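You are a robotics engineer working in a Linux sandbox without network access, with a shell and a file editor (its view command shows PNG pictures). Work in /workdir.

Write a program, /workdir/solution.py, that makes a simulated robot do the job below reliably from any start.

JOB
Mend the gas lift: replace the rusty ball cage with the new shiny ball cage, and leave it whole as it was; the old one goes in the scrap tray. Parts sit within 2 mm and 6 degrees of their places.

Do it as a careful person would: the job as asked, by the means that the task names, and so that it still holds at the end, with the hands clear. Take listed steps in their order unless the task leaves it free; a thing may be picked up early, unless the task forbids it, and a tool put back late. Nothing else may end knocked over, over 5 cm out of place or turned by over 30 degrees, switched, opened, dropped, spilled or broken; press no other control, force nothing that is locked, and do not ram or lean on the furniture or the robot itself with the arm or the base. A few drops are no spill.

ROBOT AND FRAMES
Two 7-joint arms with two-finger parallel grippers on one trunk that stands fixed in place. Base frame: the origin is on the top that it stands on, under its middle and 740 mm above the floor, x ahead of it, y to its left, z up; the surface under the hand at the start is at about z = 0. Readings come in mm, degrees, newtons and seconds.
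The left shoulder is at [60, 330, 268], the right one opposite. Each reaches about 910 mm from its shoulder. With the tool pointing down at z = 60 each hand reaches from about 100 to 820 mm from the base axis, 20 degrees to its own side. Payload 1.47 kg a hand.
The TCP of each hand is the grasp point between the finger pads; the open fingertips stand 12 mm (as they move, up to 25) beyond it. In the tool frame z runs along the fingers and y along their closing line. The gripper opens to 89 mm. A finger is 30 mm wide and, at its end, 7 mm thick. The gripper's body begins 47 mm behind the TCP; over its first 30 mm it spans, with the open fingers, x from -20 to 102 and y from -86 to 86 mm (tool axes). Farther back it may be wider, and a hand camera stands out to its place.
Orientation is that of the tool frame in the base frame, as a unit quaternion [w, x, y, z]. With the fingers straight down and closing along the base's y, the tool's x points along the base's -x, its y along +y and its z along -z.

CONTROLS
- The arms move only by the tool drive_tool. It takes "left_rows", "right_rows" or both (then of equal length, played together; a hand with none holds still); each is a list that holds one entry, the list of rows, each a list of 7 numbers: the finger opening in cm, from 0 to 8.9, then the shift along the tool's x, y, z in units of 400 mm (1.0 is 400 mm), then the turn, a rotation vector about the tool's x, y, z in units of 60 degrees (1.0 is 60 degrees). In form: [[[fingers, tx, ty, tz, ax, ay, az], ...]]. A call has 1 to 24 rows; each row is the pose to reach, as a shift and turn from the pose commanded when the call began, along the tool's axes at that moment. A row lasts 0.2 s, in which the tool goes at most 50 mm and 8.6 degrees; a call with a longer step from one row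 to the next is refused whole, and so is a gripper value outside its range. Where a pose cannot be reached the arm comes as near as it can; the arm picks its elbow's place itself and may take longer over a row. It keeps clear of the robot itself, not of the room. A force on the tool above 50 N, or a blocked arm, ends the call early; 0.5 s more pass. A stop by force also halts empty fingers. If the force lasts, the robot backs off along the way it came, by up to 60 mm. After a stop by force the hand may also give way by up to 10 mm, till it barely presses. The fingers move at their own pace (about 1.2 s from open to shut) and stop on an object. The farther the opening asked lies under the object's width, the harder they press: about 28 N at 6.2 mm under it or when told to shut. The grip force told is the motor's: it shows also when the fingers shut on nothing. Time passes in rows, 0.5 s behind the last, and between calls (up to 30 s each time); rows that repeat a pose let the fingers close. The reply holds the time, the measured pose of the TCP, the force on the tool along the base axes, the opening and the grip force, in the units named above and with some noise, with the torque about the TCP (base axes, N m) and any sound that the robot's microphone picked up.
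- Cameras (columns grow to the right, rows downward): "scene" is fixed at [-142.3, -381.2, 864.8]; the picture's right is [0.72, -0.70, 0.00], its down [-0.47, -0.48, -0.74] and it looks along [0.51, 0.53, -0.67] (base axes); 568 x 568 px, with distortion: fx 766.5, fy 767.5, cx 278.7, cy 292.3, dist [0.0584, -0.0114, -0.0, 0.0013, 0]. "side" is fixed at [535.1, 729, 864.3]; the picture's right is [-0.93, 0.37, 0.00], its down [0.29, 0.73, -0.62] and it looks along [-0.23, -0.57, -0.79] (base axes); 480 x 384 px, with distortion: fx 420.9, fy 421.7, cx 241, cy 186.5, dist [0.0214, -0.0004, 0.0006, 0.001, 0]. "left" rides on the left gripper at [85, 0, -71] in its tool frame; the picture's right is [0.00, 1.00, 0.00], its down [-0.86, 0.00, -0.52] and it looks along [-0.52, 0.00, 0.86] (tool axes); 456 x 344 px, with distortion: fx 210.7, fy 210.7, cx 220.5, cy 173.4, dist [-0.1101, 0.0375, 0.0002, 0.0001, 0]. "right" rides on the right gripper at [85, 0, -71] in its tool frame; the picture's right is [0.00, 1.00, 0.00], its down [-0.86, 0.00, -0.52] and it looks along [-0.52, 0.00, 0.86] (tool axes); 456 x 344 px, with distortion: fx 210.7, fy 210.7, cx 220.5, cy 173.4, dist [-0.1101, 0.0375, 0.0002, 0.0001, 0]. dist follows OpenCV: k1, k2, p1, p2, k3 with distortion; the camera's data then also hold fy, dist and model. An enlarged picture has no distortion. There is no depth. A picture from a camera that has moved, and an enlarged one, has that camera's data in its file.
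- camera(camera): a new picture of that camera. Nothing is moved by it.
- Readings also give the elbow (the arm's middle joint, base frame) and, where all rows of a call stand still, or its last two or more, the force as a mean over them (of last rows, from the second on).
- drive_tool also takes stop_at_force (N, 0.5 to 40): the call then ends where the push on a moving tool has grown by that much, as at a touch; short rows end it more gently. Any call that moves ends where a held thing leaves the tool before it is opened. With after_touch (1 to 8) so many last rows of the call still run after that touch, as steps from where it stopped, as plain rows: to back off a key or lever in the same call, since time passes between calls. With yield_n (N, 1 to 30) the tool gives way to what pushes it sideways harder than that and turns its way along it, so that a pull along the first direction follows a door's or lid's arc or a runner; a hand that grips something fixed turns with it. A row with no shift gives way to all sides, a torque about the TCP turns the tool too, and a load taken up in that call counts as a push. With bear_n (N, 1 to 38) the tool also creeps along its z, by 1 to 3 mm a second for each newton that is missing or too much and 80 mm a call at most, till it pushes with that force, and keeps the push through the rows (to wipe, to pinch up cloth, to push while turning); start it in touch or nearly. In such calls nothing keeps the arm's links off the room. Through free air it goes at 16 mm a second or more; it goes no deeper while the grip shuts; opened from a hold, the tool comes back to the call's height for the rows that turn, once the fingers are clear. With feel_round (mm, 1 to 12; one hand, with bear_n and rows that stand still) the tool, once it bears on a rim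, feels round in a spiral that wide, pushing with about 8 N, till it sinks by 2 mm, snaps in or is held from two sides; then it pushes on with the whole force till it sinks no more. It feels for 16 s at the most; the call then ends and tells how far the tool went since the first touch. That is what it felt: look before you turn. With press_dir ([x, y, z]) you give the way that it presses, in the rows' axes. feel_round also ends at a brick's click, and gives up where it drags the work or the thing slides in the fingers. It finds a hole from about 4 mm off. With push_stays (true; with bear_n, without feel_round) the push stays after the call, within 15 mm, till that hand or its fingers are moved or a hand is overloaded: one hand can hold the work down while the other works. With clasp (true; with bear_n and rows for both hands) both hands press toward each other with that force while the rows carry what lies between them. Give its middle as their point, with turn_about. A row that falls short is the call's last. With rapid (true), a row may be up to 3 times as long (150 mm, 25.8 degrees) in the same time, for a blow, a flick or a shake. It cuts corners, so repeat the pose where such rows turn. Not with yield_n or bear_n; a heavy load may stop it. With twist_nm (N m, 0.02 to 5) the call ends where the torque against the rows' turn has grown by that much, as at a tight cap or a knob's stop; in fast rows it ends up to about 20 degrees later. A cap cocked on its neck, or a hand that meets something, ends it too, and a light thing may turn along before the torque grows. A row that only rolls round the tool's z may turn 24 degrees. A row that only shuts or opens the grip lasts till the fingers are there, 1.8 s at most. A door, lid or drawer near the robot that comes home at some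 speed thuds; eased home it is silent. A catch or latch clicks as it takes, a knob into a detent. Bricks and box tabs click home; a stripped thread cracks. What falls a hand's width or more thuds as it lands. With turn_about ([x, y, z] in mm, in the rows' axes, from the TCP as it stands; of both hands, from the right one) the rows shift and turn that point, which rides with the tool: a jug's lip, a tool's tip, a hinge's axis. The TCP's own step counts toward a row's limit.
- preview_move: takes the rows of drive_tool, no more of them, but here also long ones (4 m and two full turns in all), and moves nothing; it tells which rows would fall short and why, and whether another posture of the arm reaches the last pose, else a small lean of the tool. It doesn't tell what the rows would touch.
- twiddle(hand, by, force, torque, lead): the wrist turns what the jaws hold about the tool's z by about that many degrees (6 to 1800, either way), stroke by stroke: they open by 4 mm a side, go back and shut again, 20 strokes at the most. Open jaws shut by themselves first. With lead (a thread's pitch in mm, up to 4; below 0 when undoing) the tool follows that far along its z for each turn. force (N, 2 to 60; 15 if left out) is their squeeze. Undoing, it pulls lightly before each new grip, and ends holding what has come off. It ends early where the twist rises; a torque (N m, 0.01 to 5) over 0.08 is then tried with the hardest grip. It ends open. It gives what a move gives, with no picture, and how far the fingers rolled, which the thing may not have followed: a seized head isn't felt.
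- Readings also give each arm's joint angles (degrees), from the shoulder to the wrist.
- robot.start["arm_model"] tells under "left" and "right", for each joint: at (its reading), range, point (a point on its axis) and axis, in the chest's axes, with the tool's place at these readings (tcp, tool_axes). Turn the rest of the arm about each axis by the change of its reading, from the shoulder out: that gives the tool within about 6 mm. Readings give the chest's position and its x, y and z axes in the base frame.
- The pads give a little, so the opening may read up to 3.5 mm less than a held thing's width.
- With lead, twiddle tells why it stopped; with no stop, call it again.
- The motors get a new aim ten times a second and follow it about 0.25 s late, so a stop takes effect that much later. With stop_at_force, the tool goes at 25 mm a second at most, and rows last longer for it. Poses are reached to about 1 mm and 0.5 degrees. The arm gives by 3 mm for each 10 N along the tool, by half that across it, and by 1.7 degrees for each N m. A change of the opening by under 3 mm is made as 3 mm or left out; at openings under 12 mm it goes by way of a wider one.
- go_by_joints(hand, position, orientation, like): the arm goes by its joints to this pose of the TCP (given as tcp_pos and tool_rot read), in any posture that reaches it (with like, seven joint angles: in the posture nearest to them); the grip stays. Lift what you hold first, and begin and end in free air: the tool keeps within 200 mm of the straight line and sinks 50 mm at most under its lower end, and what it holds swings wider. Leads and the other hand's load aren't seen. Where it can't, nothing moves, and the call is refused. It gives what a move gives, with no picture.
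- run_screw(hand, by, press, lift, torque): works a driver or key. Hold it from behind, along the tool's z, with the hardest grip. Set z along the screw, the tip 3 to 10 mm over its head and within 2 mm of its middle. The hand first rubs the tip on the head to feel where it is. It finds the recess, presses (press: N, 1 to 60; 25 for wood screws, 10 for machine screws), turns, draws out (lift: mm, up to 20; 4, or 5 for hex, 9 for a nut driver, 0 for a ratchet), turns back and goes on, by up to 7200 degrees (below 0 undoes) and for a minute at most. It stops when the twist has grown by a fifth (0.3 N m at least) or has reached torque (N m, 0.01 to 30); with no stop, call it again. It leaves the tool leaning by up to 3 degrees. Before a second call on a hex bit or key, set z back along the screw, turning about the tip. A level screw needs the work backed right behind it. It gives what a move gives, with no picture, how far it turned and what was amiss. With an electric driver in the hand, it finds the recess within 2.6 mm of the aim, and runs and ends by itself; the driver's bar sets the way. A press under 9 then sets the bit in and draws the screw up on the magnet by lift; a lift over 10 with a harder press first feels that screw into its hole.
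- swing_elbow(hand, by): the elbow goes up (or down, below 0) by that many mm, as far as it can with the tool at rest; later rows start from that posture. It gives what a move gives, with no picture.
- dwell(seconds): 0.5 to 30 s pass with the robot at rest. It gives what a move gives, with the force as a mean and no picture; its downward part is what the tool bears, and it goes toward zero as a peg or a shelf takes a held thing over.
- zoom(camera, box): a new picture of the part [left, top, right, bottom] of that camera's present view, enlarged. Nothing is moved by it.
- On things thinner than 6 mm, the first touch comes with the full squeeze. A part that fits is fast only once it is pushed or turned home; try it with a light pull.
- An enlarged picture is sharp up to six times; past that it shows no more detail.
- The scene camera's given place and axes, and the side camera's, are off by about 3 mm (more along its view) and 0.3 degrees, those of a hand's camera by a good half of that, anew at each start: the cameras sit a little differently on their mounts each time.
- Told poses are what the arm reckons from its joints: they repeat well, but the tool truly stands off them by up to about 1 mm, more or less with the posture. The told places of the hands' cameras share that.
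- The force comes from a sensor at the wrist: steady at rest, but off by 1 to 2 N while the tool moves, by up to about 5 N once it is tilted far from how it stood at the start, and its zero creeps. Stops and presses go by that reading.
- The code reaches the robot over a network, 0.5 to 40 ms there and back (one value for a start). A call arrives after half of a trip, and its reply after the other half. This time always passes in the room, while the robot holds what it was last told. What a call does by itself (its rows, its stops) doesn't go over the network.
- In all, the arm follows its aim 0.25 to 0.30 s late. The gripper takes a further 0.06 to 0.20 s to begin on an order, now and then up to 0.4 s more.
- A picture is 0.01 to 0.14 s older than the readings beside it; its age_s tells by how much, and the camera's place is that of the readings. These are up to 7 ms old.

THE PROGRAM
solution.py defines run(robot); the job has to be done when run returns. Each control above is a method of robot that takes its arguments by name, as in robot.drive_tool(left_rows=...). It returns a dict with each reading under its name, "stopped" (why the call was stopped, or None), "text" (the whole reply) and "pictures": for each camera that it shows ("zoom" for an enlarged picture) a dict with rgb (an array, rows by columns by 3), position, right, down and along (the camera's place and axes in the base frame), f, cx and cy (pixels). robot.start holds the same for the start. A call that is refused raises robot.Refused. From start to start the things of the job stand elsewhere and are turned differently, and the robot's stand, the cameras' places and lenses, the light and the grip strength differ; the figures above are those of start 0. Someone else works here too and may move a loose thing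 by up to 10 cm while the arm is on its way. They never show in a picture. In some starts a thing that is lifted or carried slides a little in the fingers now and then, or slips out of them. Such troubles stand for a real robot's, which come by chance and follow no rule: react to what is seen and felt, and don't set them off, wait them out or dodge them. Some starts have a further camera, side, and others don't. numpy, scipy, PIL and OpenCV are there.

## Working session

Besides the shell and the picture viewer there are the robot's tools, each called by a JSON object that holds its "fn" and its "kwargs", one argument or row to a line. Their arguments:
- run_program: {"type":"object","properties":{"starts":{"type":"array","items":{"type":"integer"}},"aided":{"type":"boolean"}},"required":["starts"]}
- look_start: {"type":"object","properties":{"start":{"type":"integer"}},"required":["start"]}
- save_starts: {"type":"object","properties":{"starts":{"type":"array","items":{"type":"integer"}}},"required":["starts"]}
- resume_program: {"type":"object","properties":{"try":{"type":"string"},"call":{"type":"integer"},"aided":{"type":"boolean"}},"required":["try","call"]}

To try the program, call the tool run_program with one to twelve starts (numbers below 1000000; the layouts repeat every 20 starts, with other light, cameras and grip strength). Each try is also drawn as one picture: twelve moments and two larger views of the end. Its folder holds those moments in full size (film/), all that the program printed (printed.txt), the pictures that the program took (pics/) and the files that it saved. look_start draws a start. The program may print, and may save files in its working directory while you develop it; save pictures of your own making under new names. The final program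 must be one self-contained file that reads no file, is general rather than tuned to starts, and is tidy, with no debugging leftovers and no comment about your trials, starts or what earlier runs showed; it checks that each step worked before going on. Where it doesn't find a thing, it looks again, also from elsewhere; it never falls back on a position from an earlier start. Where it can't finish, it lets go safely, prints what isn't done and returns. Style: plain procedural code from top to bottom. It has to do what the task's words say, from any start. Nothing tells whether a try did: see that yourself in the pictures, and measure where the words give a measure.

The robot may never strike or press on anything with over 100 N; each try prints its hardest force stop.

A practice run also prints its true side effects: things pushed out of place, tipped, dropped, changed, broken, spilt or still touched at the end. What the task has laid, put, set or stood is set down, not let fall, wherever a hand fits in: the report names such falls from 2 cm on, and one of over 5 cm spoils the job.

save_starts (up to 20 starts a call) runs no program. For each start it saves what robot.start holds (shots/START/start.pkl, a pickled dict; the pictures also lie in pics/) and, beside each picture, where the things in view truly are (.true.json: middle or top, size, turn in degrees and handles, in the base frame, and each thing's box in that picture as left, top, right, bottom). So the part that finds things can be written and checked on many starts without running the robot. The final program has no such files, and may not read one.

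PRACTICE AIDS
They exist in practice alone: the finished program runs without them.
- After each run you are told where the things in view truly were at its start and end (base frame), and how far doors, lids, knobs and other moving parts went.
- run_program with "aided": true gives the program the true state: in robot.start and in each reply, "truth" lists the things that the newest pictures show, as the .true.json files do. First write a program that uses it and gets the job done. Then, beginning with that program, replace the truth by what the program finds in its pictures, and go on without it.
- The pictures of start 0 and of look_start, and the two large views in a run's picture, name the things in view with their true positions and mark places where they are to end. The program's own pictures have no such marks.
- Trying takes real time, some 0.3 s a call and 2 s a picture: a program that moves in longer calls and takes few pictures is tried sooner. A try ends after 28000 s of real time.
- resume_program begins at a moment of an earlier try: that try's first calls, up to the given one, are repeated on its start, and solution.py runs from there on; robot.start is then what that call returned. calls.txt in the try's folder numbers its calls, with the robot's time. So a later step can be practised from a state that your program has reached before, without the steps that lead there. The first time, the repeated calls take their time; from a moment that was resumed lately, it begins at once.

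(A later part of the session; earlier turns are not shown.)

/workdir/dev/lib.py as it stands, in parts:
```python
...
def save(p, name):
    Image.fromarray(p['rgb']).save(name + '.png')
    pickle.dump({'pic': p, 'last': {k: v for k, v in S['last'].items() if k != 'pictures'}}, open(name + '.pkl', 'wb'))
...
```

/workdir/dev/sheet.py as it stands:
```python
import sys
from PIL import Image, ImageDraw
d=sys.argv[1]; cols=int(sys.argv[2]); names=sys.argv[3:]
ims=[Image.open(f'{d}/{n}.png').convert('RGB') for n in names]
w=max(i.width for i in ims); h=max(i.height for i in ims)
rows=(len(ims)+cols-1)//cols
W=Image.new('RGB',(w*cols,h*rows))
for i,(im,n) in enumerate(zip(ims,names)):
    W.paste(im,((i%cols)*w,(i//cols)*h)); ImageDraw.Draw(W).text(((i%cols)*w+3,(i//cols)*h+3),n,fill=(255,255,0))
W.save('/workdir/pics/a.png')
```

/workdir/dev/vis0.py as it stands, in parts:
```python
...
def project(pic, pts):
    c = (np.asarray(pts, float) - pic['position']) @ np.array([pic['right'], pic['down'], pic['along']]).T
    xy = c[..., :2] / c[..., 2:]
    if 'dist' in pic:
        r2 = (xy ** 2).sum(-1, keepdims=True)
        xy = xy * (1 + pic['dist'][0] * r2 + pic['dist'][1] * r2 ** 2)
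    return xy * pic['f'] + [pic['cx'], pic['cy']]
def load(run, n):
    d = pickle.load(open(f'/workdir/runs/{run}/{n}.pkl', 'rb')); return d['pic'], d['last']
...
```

```bash
cd /workdir; cat runs/009_start*/log.txt; cat > dev/sheet2.py <<'E'
import sys
from PIL import Image, ImageDraw
cols=int(sys.argv[1]); names=sys.argv[2:]
ims=[Image.open(n).convert('RGB') for n in names]
ims=[i if i.width<=470 else i.resize((int(i.width*347/i.height),347)) for i in ims]
w=max(i.width for i in ims); h=max(i.height for i in ims)
rows=(len(ims)+cols-1)//cols
W=Image.new('RGB',(w*cols,h*rows))
for i,(im,n) in enumerate(zip(ims,names)):
    W.paste(im,((i%cols)*w,(i//cols)*h)); ImageDraw.Draw(W).text(((i%cols)*w+3,(i//cols)*h+3),n.replace('runs/','')[:-4],fill=(255,255,0))
W.save('/workdir/pics/a.png')
E
python dev/sheet2.py 3 runs/009_start*/p00*.png
```

```text
#1 [6.5] go_by_joints l p=[399.8, 480.3, 430.3] ypr=[60.   0.1  0.1] F=[0.0, 0.1, 0.0] g=88.9/0.1 J=[ -12  -17   -9  101   -3   96 -141]
elbow [21.1, 330.9, 562.9]
#2 [7.8] go_by_joints r p=[379.9, -130.6, 370.0] ypr=[-0.1 25.   0.2] F=[0.3, -0.4, 0.0] g=88.9/0.1 J=[  34    0  -10   93   11  110 -154]
elbow [108.0, -308.1, 561.0]
#3   pic p001 
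#4 [9.7] go_by_joints r p=[349.7, 110.5, 369.7] ypr=[ 0.  25.1  0.1] F=[0.0, 0.0, 0.3] g=88.9/0.1 J=[  29   31   30   56    7  110 -120]
elbow [210.8, -214.9, 496.9]
#5   pic p002 
#6   pic p003 
#1 [2.2] go_by_joints l p=[400.2, 480.3, 430.0] ypr=[60.1  0.1 -0.1] F=[-0.6, 0.1, -0.4] g=88.8/0.0 J=[ -13  -18   -8  101   -2   96 -141]
elbow [20.9, 329.0, 563.0]
#2 [3.3] go_by_joints r p=[380.2, -129.9, 369.9] ypr=[-0.  24.6  0.3] F=[0.0, 0.2, -0.1] g=88.8/0.1 J=[  28    0   -4   93   11  109 -154]
elbow [106.1, -309.2, 561.2]
#3   pic p001 
#4 [4.9] go_by_joints r p=[350.0, 110.3, 370.1] ypr=[ 0.  25.1 -0.3] F=[0.1, -0.1, -0.1] g=88.8/0.0 J=[  30   31   31   56    6  111 -120]
elbow [211.9, -213.1, 496.2]
#5   pic p002 
#6   pic p003 
#1 [1.8] go_by_joints l p=[399.5, 481.4, 430.2] ypr=[60.3  0.1 -0.1] F=[0.4, 0.1, -0.4] g=88.8/0.0 J=[ -13  -18   -9  101   -2   96 -141]
elbow [20.0, 329.0, 563.1]
#2 [8.3] go_by_joints r p=[380.1, -129.8, 369.9] ypr=[ 0.1 25.1  0. ] F=[0.4, 0.3, -0.4] g=88.8/0.0 J=[   6    0   19   92   11  110 -154]
elbow [109.0, -308.0, 560.9]
#3   pic p001 
#4 [10.7] go_by_joints r p=[350.4, 109.4, 370.0] ypr=[ 0.3 25.   0.3] F=[0.6, 0.2, -0.6] g=88.8/0.1 J=[  29   30   30   57    7  110 -121]
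elbow [210.1, -216.1, 498.1]
#5   pic p002 
#6   pic p003 
```

View /workdir/pics/a.png

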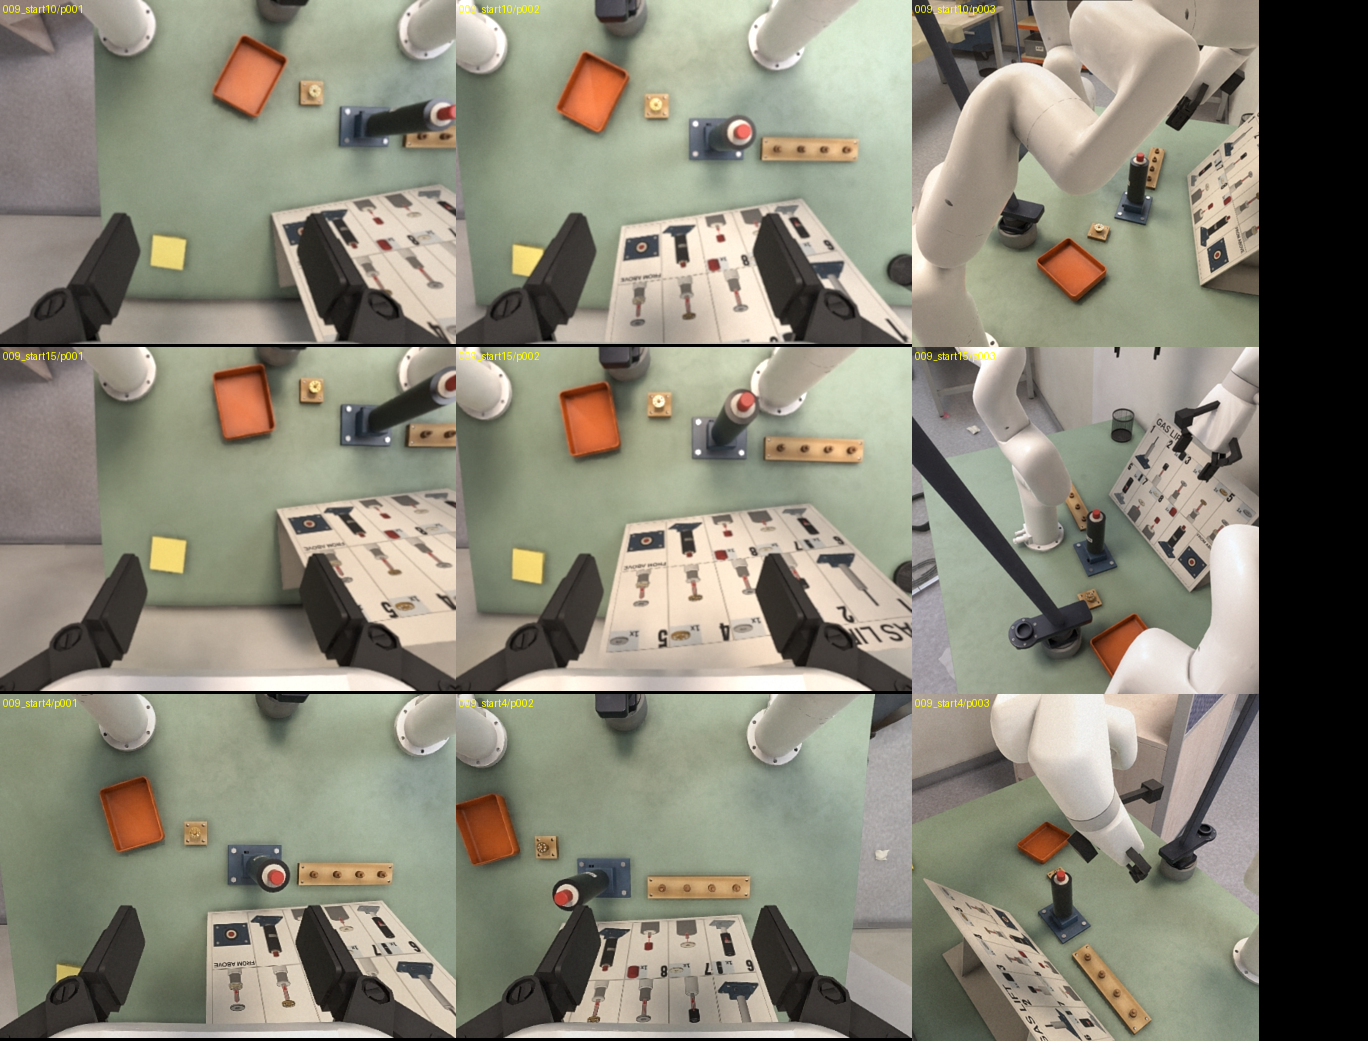

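```bash
cd /workdir; cat > dev/c1.py <<'E'
import sys; sys.path.insert(0,'dev')
from vis0 import *
import json, glob
def hsv(rgb): 
    h=cv2.cvtColor((np.array(rgb,np.float32)/255).reshape(-1,1,3),cv2.COLOR_RGB2HSV).reshape(-1,3); h[:,0]=(h[:,0]+60)%360-60; return h
def samp(p,c,r):
    a=np.linspace(0,6.28,24); uv=np.round(project(p,np.c_[c[0]+r*np.cos(a),c[1]+r*np.sin(a),0*a+c[2]])).astype(int)
    H,W=p['rgb'].shape[:2]; ok=(uv[:,0]>=0)&(uv[:,0]<W)&(uv[:,1]>=0)&(uv[:,1]<H)
    if ok.sum()<20: return None
    return np.median(hsv(p['rgb'][uv[ok,1],uv[ok,0]]),0)
R={}
for s in range(20):
    d=pickle.load(open(f'shots/{s}/start.pkl','rb')); T={}
    for f in glob.glob(f'shots/{s}/pics/*.true.json'):
        for o in json.load(open(f))['things']: T[o['name']]=o
    L=np.array(T['lift tube']['centre'][:2])
    for c in ('right','left'):
        p=d['pictures'][c]; tr=T.get('scrap tray'); 
        for n,(pt,r) in dict(table=([*(L+[-30,70]),0],8),cap=([*L,190],3),tray=([*(tr.get('centre') or tr['top'])[:2],4],20) if tr else ([0,0,0],1),wood=([*(L+[-70,-130]),12],19),brass=([*(L+[-70,-130]),27],10.5),plate=([*(L+[0,48]),8],4)).items():
            v=samp(p,np.array(pt,float),r)
            if v is not None: R.setdefault(n,[]).append(v)
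for n,v in R.items(): print(n,len(v),'\n',np.percentile(v,[10,50,90],axis=0).T.round(2).tolist())
Ls={'007_start3':(375,0),'008_start1':(375,100),'008_start5':(375,0),'008_start7':(375,50),'008_start8':(375,0)}
for run,L in Ls.items():
    L=np.array(L)
    out=[]
    for n,pic,pt,r in [('cap','cap_look',[*L,192],4),('washer','tube_look',[*L,172.8],12),('tube','tube_look',[*L,170],21),('race','race_look',[*L,165.8],9),('rusty','rusty_look',[*L,162.2],10),('shiny','shiny_look',[*(L+[-70,-130]),27],10.8),('wood','shiny_look',[*(L+[-70,-130]),12],19)]:
        p,_=load(run,pic); out.append((n,samp(p,np.array(pt,float),r).round(2).tolist()))
    print(run,out)
E
python dev/c1.py | sed 's/\([0-9]\.[0-9][0-9]\)[0-9]*/\1/g'; python dev/sheet.py runs/008_start7 4 race2_look race2_held race_over stack tube2_look tube_over tube_on cap2_look cap_over done shiny_look race_held
```

```text
table 38 
 [[78.62, 103.82, 142.95], [0.1, 0.13, 0.15], [0.5, 0.63, 0.7]]
cap 37 
 [[3.12, 5.37, 6.05], [0.61, 0.67, 0.72], [0.69, 0.8, 0.88]]
tray 35 
 [[19.45, 20.34, 21.54], [0.68, 0.76, 0.81], [0.76, 0.84, 0.96]]
wood 36 
 [[31.33, 32.69, 35.04], [0.41, 0.46, 0.5], [0.61, 0.69, 0.76]]
brass 37 
 [[31.17, 34.69, 38.46], [0.42, 0.47, 0.53], [0.54, 0.63, 0.81]]
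plate 38 
 [[60.0, 210.09, 217.5], [0.07, 0.18, 0.29], [0.17, 0.38, 0.48]]
007_start3 [('cap', [5.55, 0.69, 0.73]), ('washer', [57.13, 0.07, 1.0]), ('tube', [30.0, 0.12, 0.27]), ('race', [25.89, 0.10, 0.58]), ('rusty', [19.13, 0.40, 0.31]), ('shiny', [30.35, 0.62, 0.60]), ('wood', [31.28, 0.50, 0.75])]
008_start1 [('cap', [4.69, 0.67, 0.77]), ('washer', [35.86, 0.10, 0.99]), ('tube', [0.0, 0.05, 0.23]), ('race', [20.0, 0.03, 0.67]), ('rusty', [19.23, 0.46, 0.38]), ('shiny', [39.84, 0.68, 0.68]), ('wood', [32.97, 0.47, 0.67])]
008_start5 [('cap', [5.21, 0.68, 0.66]), ('washer', [41.38, 0.10, 0.93]), ('tube', [30.0, 0.05, 0.21]), ('race', [35.88, 0.05, 0.67]), ('rusty', [20.18, 0.37, 0.34]), ('shiny', [39.06, 0.31, 0.60]), ('wood', [33.97, 0.5, 0.62])]
008_start7 [('cap', [5.38, 0.68, 0.80]), ('washer', [60.0, 0.03, 1.0]), ('tube', [21.25, 0.10, 0.27]), ('race', [31.0, 0.05, 0.79]), ('rusty', [19.54, 0.46, 0.41]), ('shiny', [38.38, 0.47, 0.75]), ('wood', [33.81, 0.5, 0.77])]
008_start8 [('cap', [5.69, 0.68, 0.67]), ('washer', [67.13, 0.05, 0.94]), ('tube', [33.0, 0.07, 0.25]), ('race', [45.0, 0.03, 0.73]), ('rusty', [20.0, 0.47, 0.43]), ('shiny', [41.45, 0.69, 0.76]), ('wood', [35.86, 0.49, 0.70])]
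```

View /workdir/pics/a.png

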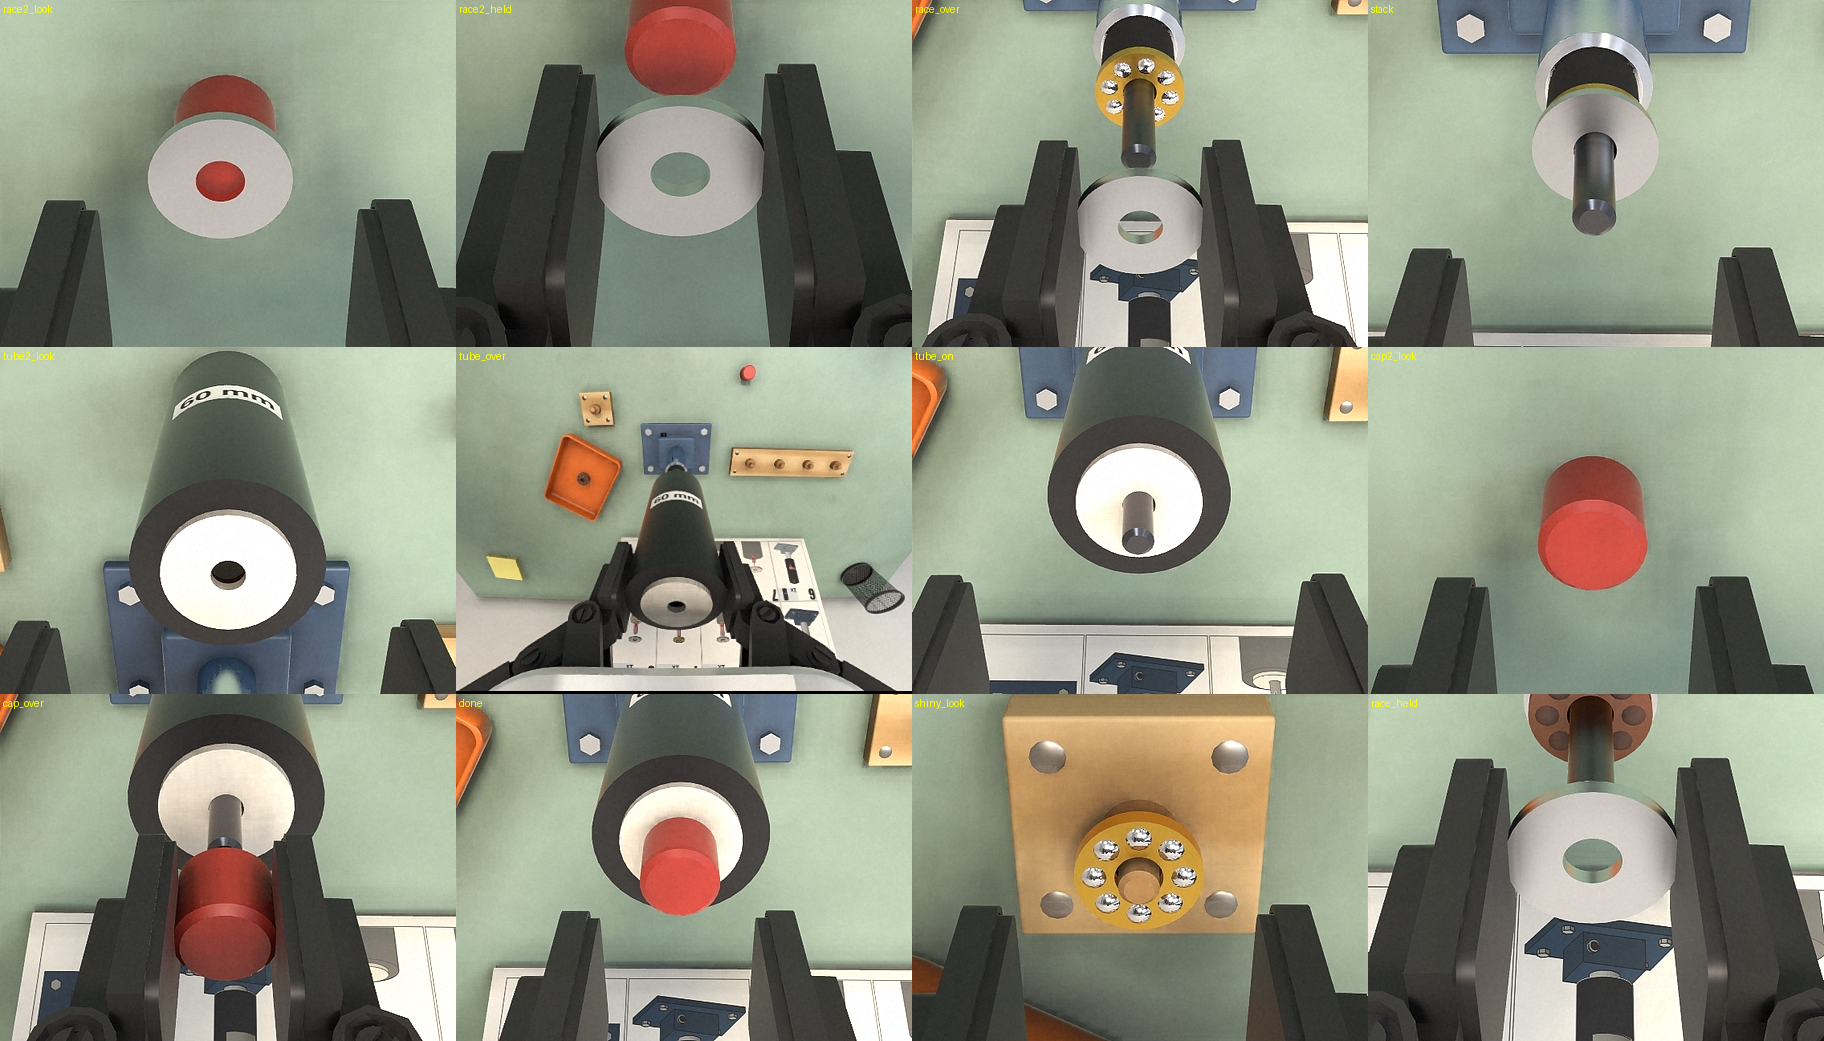

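```bash
cd /workdir; grep -h -E "set right|at right|touch|push|tube down" runs/008_start{5,1,7}/printed.txt | cut -c1-190 | sed 's/rot=\[[^]]*\]//; s/T=\[[^]]*\]//' | head -70
```

```text
[9.9] at right p=[375.2   0.1 201.5]  F=[-0.3  0.3  0. ]  gap=30.4 gf=0.0 stop=
[17.7] set right p=[255.7 110.4  27.8]  F=[-0.1 -0.1  0.8]  gap=20.0 gf=27.6 stop=stopped in row 3 (right hand): the force on the tool changed
[26.3] at right p=[374.9   0.2 163. ]  F=[-0.4 -0.1  0.1]  gap=62.0 gf=0.1 stop=
[35.5] set right p=[255.6   0.7 118.3]  F=[ 0.1  0.  -1.8]  gap=50.0 gf=27.5 stop=stopped in row 4 (right hand): the force on the tool changed
[42.5] at right p=[375.1  -0.2 184.7]  F=[-0.7  0.1  0.1]  gap=35.6 gf=0.1 stop=
[50.6] set right p=[255.8 110.3  39. ]  F=[-0.6 -0.1  0.6]  gap=26.0 gf=28.1 stop=stopped in row 4 (right hand): the force on the tool changed
[58.4] at right p=[375.1   0.1 183.4]  F=[-0.1  0.2  0.5]  gap=32.8 gf=0.2 stop=
[68.0] set right p=[ 481.5 -171.    29.9]  F=[-0.5 -0.2  0.7]  gap=23.6 gf=27.3 stop=stopped in row 9 (right hand): the force on the tool changed
[75.2] at right p=[ 305.3 -129.7   42.8]  F=[-0.3 -0.2  0.3]  gap=34.4 gf=0.0 stop=
[83.3] set right p=[375.3   0.3 208.3]  F=[-0.5 -0.7  0.5]  gap=23.6 gf=27.8 stop=stopped in row 6 (right hand): the force on the tool changed
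[90.8] at right p=[254.9 109.9  39. ]  F=[-0.7  0.1  0.3]  gap=34.4 gf=0.1 stop=
[99.4] set right p=[375.3  -0.4 209.2]  F=[-1.1 -0.3  0.5]  gap=26.0 gf=27.8 stop=stopped in row 6 (right hand): the force on the tool changed
[107.4] at right p=[255.6  -0.1 118.1]  F=[-0.4  0.1  0.3]  gap=61.6 gf=0.2 stop=
[118.2] tube down right p=[375.2   0.2 215.2]  F=[-0.3  0.  -2.7]  gap=50.0 gf=27.7 stop=
[121.9] set right p=[375.5   0.2 162.8]  F=[-0.6 -0.2 -2.1]  gap=50.0 gf=27.5 stop=stopped in row 15 (right hand): the force on the tool change
[129.8] at right p=[255.3 110.3  27.6]  F=[-0.6  0.   0.6]  gap=29.6 gf=0.1 stop=
[138.0] cap touch right p=[375.5   0.3 213.9]  F=[-0.5 -0.6  0.9]  gap=20.0 gf=27.9 stop=stopped in row 5 (right hand): the force on the tool chang
[139.1] push right p=[375.4  -0.2 202.8]  F=[-1.3 -1.4  0.3]  gap=20.0 gf=27.9 stop=
[140.3] push right p=[375.3  -0.3 202.4]  F=[-1.  -0.7  1.7]  gap=20.0 gf=27.5 stop=
[141.4] push right p=[375.2   0.1 201.9]  F=[-1.8 -1.4  3.8]  gap=20.0 gf=28.1 stop=
[142.6] push right p=[375.2   0.1 201.7]  F=[-2.6 -2.   5.8]  gap=20.0 gf=28.2 stop=
[143.7] push right p=[375.3   0.1 201.6]  F=[-3.2 -2.9  7.7]  gap=20.0 gf=27.5 stop=
[144.9] push right p=[375.5  -0.2 200.3]  F=[-4.1 -4.3  9.9]  gap=20.0 gf=27.6 stop=
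[146.0] push right p=[375.5  -0.2 200.3]  F=[-4.8 -4.8 11.8]  gap=20.0 gf=27.8 stop=
[9.3] at right p=[374.9  99.8 200.8]  F=[0.2 0.  0. ]  gap=30.4 gf=0.1 stop=
[17.5] set right p=[254.5 210.2  27. ]  F=[-0.1 -0.4  0.6]  gap=19.9 gf=28.1 stop=stopped in row 3 (right hand): the force on the tool changed
[26.3] at right p=[374.9 100.4 163.6]  F=[ 0.  -0.2  0.1]  gap=61.9 gf=0.1 stop=
[35.8] set right p=[255.1 100.  118.8]  F=[-0.1 -0.3 -2.1]  gap=50.0 gf=27.8 stop=stopped in row 4 (right hand): the force on the tool changed
[44.6] at right p=[374.9  99.6 185. ]  F=[ 0.1 -0.3  0.1]  gap=35.7 gf=0.1 stop=
[53.2] set right p=[255.5 210.4  39.1]  F=[-0.2 -0.3  0.5]  gap=26.0 gf=28.0 stop=stopped in row 4 (right hand): the force on the tool changed
[61.2] at right p=[375.3 100.1 183.4]  F=[-0.3  0.   0. ]  gap=32.8 gf=0.1 stop=
[71.7] set right p=[ 238.  -118.3   30. ]  F=[-0.1 -0.2  0.8]  gap=23.5 gf=27.6 stop=stopped in row 9 (right hand): the force on the tool changed
[78.5] at right p=[305.3 -29.9  43.4]  F=[-0.2 -0.1  0. ]  gap=34.4 gf=0.0 stop=
[88.4] set right p=[375.1 100.5 182.6]  F=[-0.2 -0.3  0.6]  gap=23.5 gf=28.3 stop=stopped in row 13 (right hand): the force on the tool change
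[96.2] at right p=[254.7 210.1  39.2]  F=[-0.2 -0.1  0. ]  gap=34.4 gf=0.1 stop=
[106.0] set right p=[375.3 100.4 185. ]  F=[-0.1 -0.5  0.5]  gap=26.0 gf=28.5 stop=stopped in row 12 (right hand): the force on the tool change
[114.4] at right p=[254.5  99.9 118.3]  F=[0.1 0.  0.1]  gap=61.5 gf=0.0 stop=
[125.5] tube down right p=[375.2  99.7 214.8]  F=[ 0.3 -0.1 -2.9]  gap=50.0 gf=27.7 stop=
[128.1] set right p=[375.  100.6 182.5]  F=[ 0.  -0.1 -3.1]  gap=50.0 gf=27.7 stop=stopped in row 10 (right hand): the force on the tool change
[136.4] at right p=[254.9 210.3  27.6]  F=[0.1 0.  0.2]  gap=29.6 gf=0.0 stop=
[145.2] cap touch right p=[375.  100.4 202.6]  F=[ 0.  -0.3  0.4]  gap=19.9 gf=28.0 stop=stopped in row 8 (right hand): the force on the tool change
[145.9] push right p=[375.1 100.3 202.6]  F=[ 0.  -0.3  0.1]  gap=19.9 gf=27.6 stop=
[147.2] push right p=[375.1 100.4 202.6]  F=[-0.1 -0.6  2.4]  gap=19.9 gf=27.7 stop=
[148.3] push right p=[375.1 100.5 202.5]  F=[-1.1 -2.   5.7]  gap=19.9 gf=28.2 stop=
[149.6] push right p=[375.1 100.5 202.4]  F=[-1.7 -2.9  7.3]  gap=19.9 gf=27.7 stop=
[150.8] push right p=[375.1 100.6 202.4]  F=[-2.2 -3.6  9. ]  gap=19.9 gf=28.0 stop=
[151.9] push right p=[374.9 100.2 201.2]  F=[-2.8 -4.5 11.1]  gap=19.9 gf=27.7 stop=
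[153.2] push right p=[374.9 100.2 201.2]  F=[-4.  -6.  14.3]  gap=19.9 gf=27.8 stop=
[8.8] at right p=[375.   49.7 201.6]  F=[ 0.1 -0.1 -0.1]  gap=29.9 gf=0.1 stop=
[17.0] set right p=[254.3 160.7  27. ]  F=[ 0.1 -0.2  0.1]  gap=19.6 gf=27.3 stop=stopped in row 3 (right hand): the force on the tool changed
[25.4] at right p=[374.6  49.7 163. ]  F=[-0.2 -0.1  0. ]  gap=62.1 gf=0.1 stop=
[34.8] set right p=[254.5  50.3 118.6]  F=[-0.1 -0.4 -2.2]  gap=49.9 gf=27.5 stop=stopped in row 4 (right hand): the force on the tool changed
[43.4] at right p=[374.4  50.3 184.7]  F=[-0.3  0.1  0.3]  gap=35.6 gf=0.1 stop=
[52.6] set right p=[255.1 160.   38. ]  F=[-0.1 -0.1  0.7]  gap=25.5 gf=27.8 stop=stopped in row 4 (right hand): the force on the tool changed
[61.4] at right p=[374.6  49.6 182.1]  F=[-0.4 -0.2 -0.4]  gap=35.6 gf=0.1 stop=
[70.9] set right p=[ 426.4 -129.1   32.4]  F=[ 0.3 -0.4  0.4]  gap=23.7 gf=27.7 stop=stopped in row 9 (right hand): the force on the tool changed
[77.8] at right p=[304.9 -80.5  42.7]  F=[-0.2  0.  -0.2]  gap=34.5 gf=0.1 stop=
[87.4] set right p=[374.7  50.2 175.2]  F=[ 0.3 -0.4 -0.2]  gap=23.2 gf=27.5 stop=
[95.0] at right p=[254.7 159.8  38.6]  F=[ 0.  -0.2 -0.2]  gap=36.8 gf=0.1 stop=
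[103.6] set right p=[374.8  50.2 207. ]  F=[-0.4 -0.6  0.5]  gap=24.8 gf=28.0 stop=stopped in row 7 (right hand): the force on the tool changed
[111.4] at right p=[254.5  49.6 118.6]  F=[-0.3 -0.3 -0.5]  gap=62.1 gf=0.0 stop=
[122.4] tube down right p=[374.7  50.3 214.6]  F=[-0.1 -0.2 -2.9]  gap=49.9 gf=27.8 stop=
[126.2] set right p=[374.7  50.1 160.9]  F=[-0.4 -0.4 -1.8]  gap=49.9 gf=27.8 stop=stopped in row 15 (right hand): the force on the tool change
[134.3] at right p=[254.2 159.6  27. ]  F=[ 0.   0.1 -0.2]  gap=29.7 gf=0.1 stop=
[142.3] cap touch right p=[374.9  49.8 212.3]  F=[-0.3  0.  -0.6]  gap=19.6 gf=28.2 stop=stopped in row 5 (right hand): the force on the tool cha
[143.5] push right p=[374.7  50.1 204.1]  F=[-0.5 -0.1  0.3]  gap=19.6 gf=28.3 stop=
[144.7] push right p=[374.7  50.2 202.1]  F=[-0.1  0.   0. ]  gap=19.6 gf=28.2 stop=
[145.8] push right p=[374.7  50.3 202. ]  F=[-0.4 -0.4  1.9]  gap=19.6 gf=27.8 stop=
[147.0] push right p=[374.8  50.4 201.9]  F=[-1.9 -1.6  6.1]  gap=19.6 gf=27.7 stop=
[148.2] push right p=[374.8  50.5 201.8]  F=[-2.6 -2.8  8. ]  gap=19.6 gf=27.4 stop=
```

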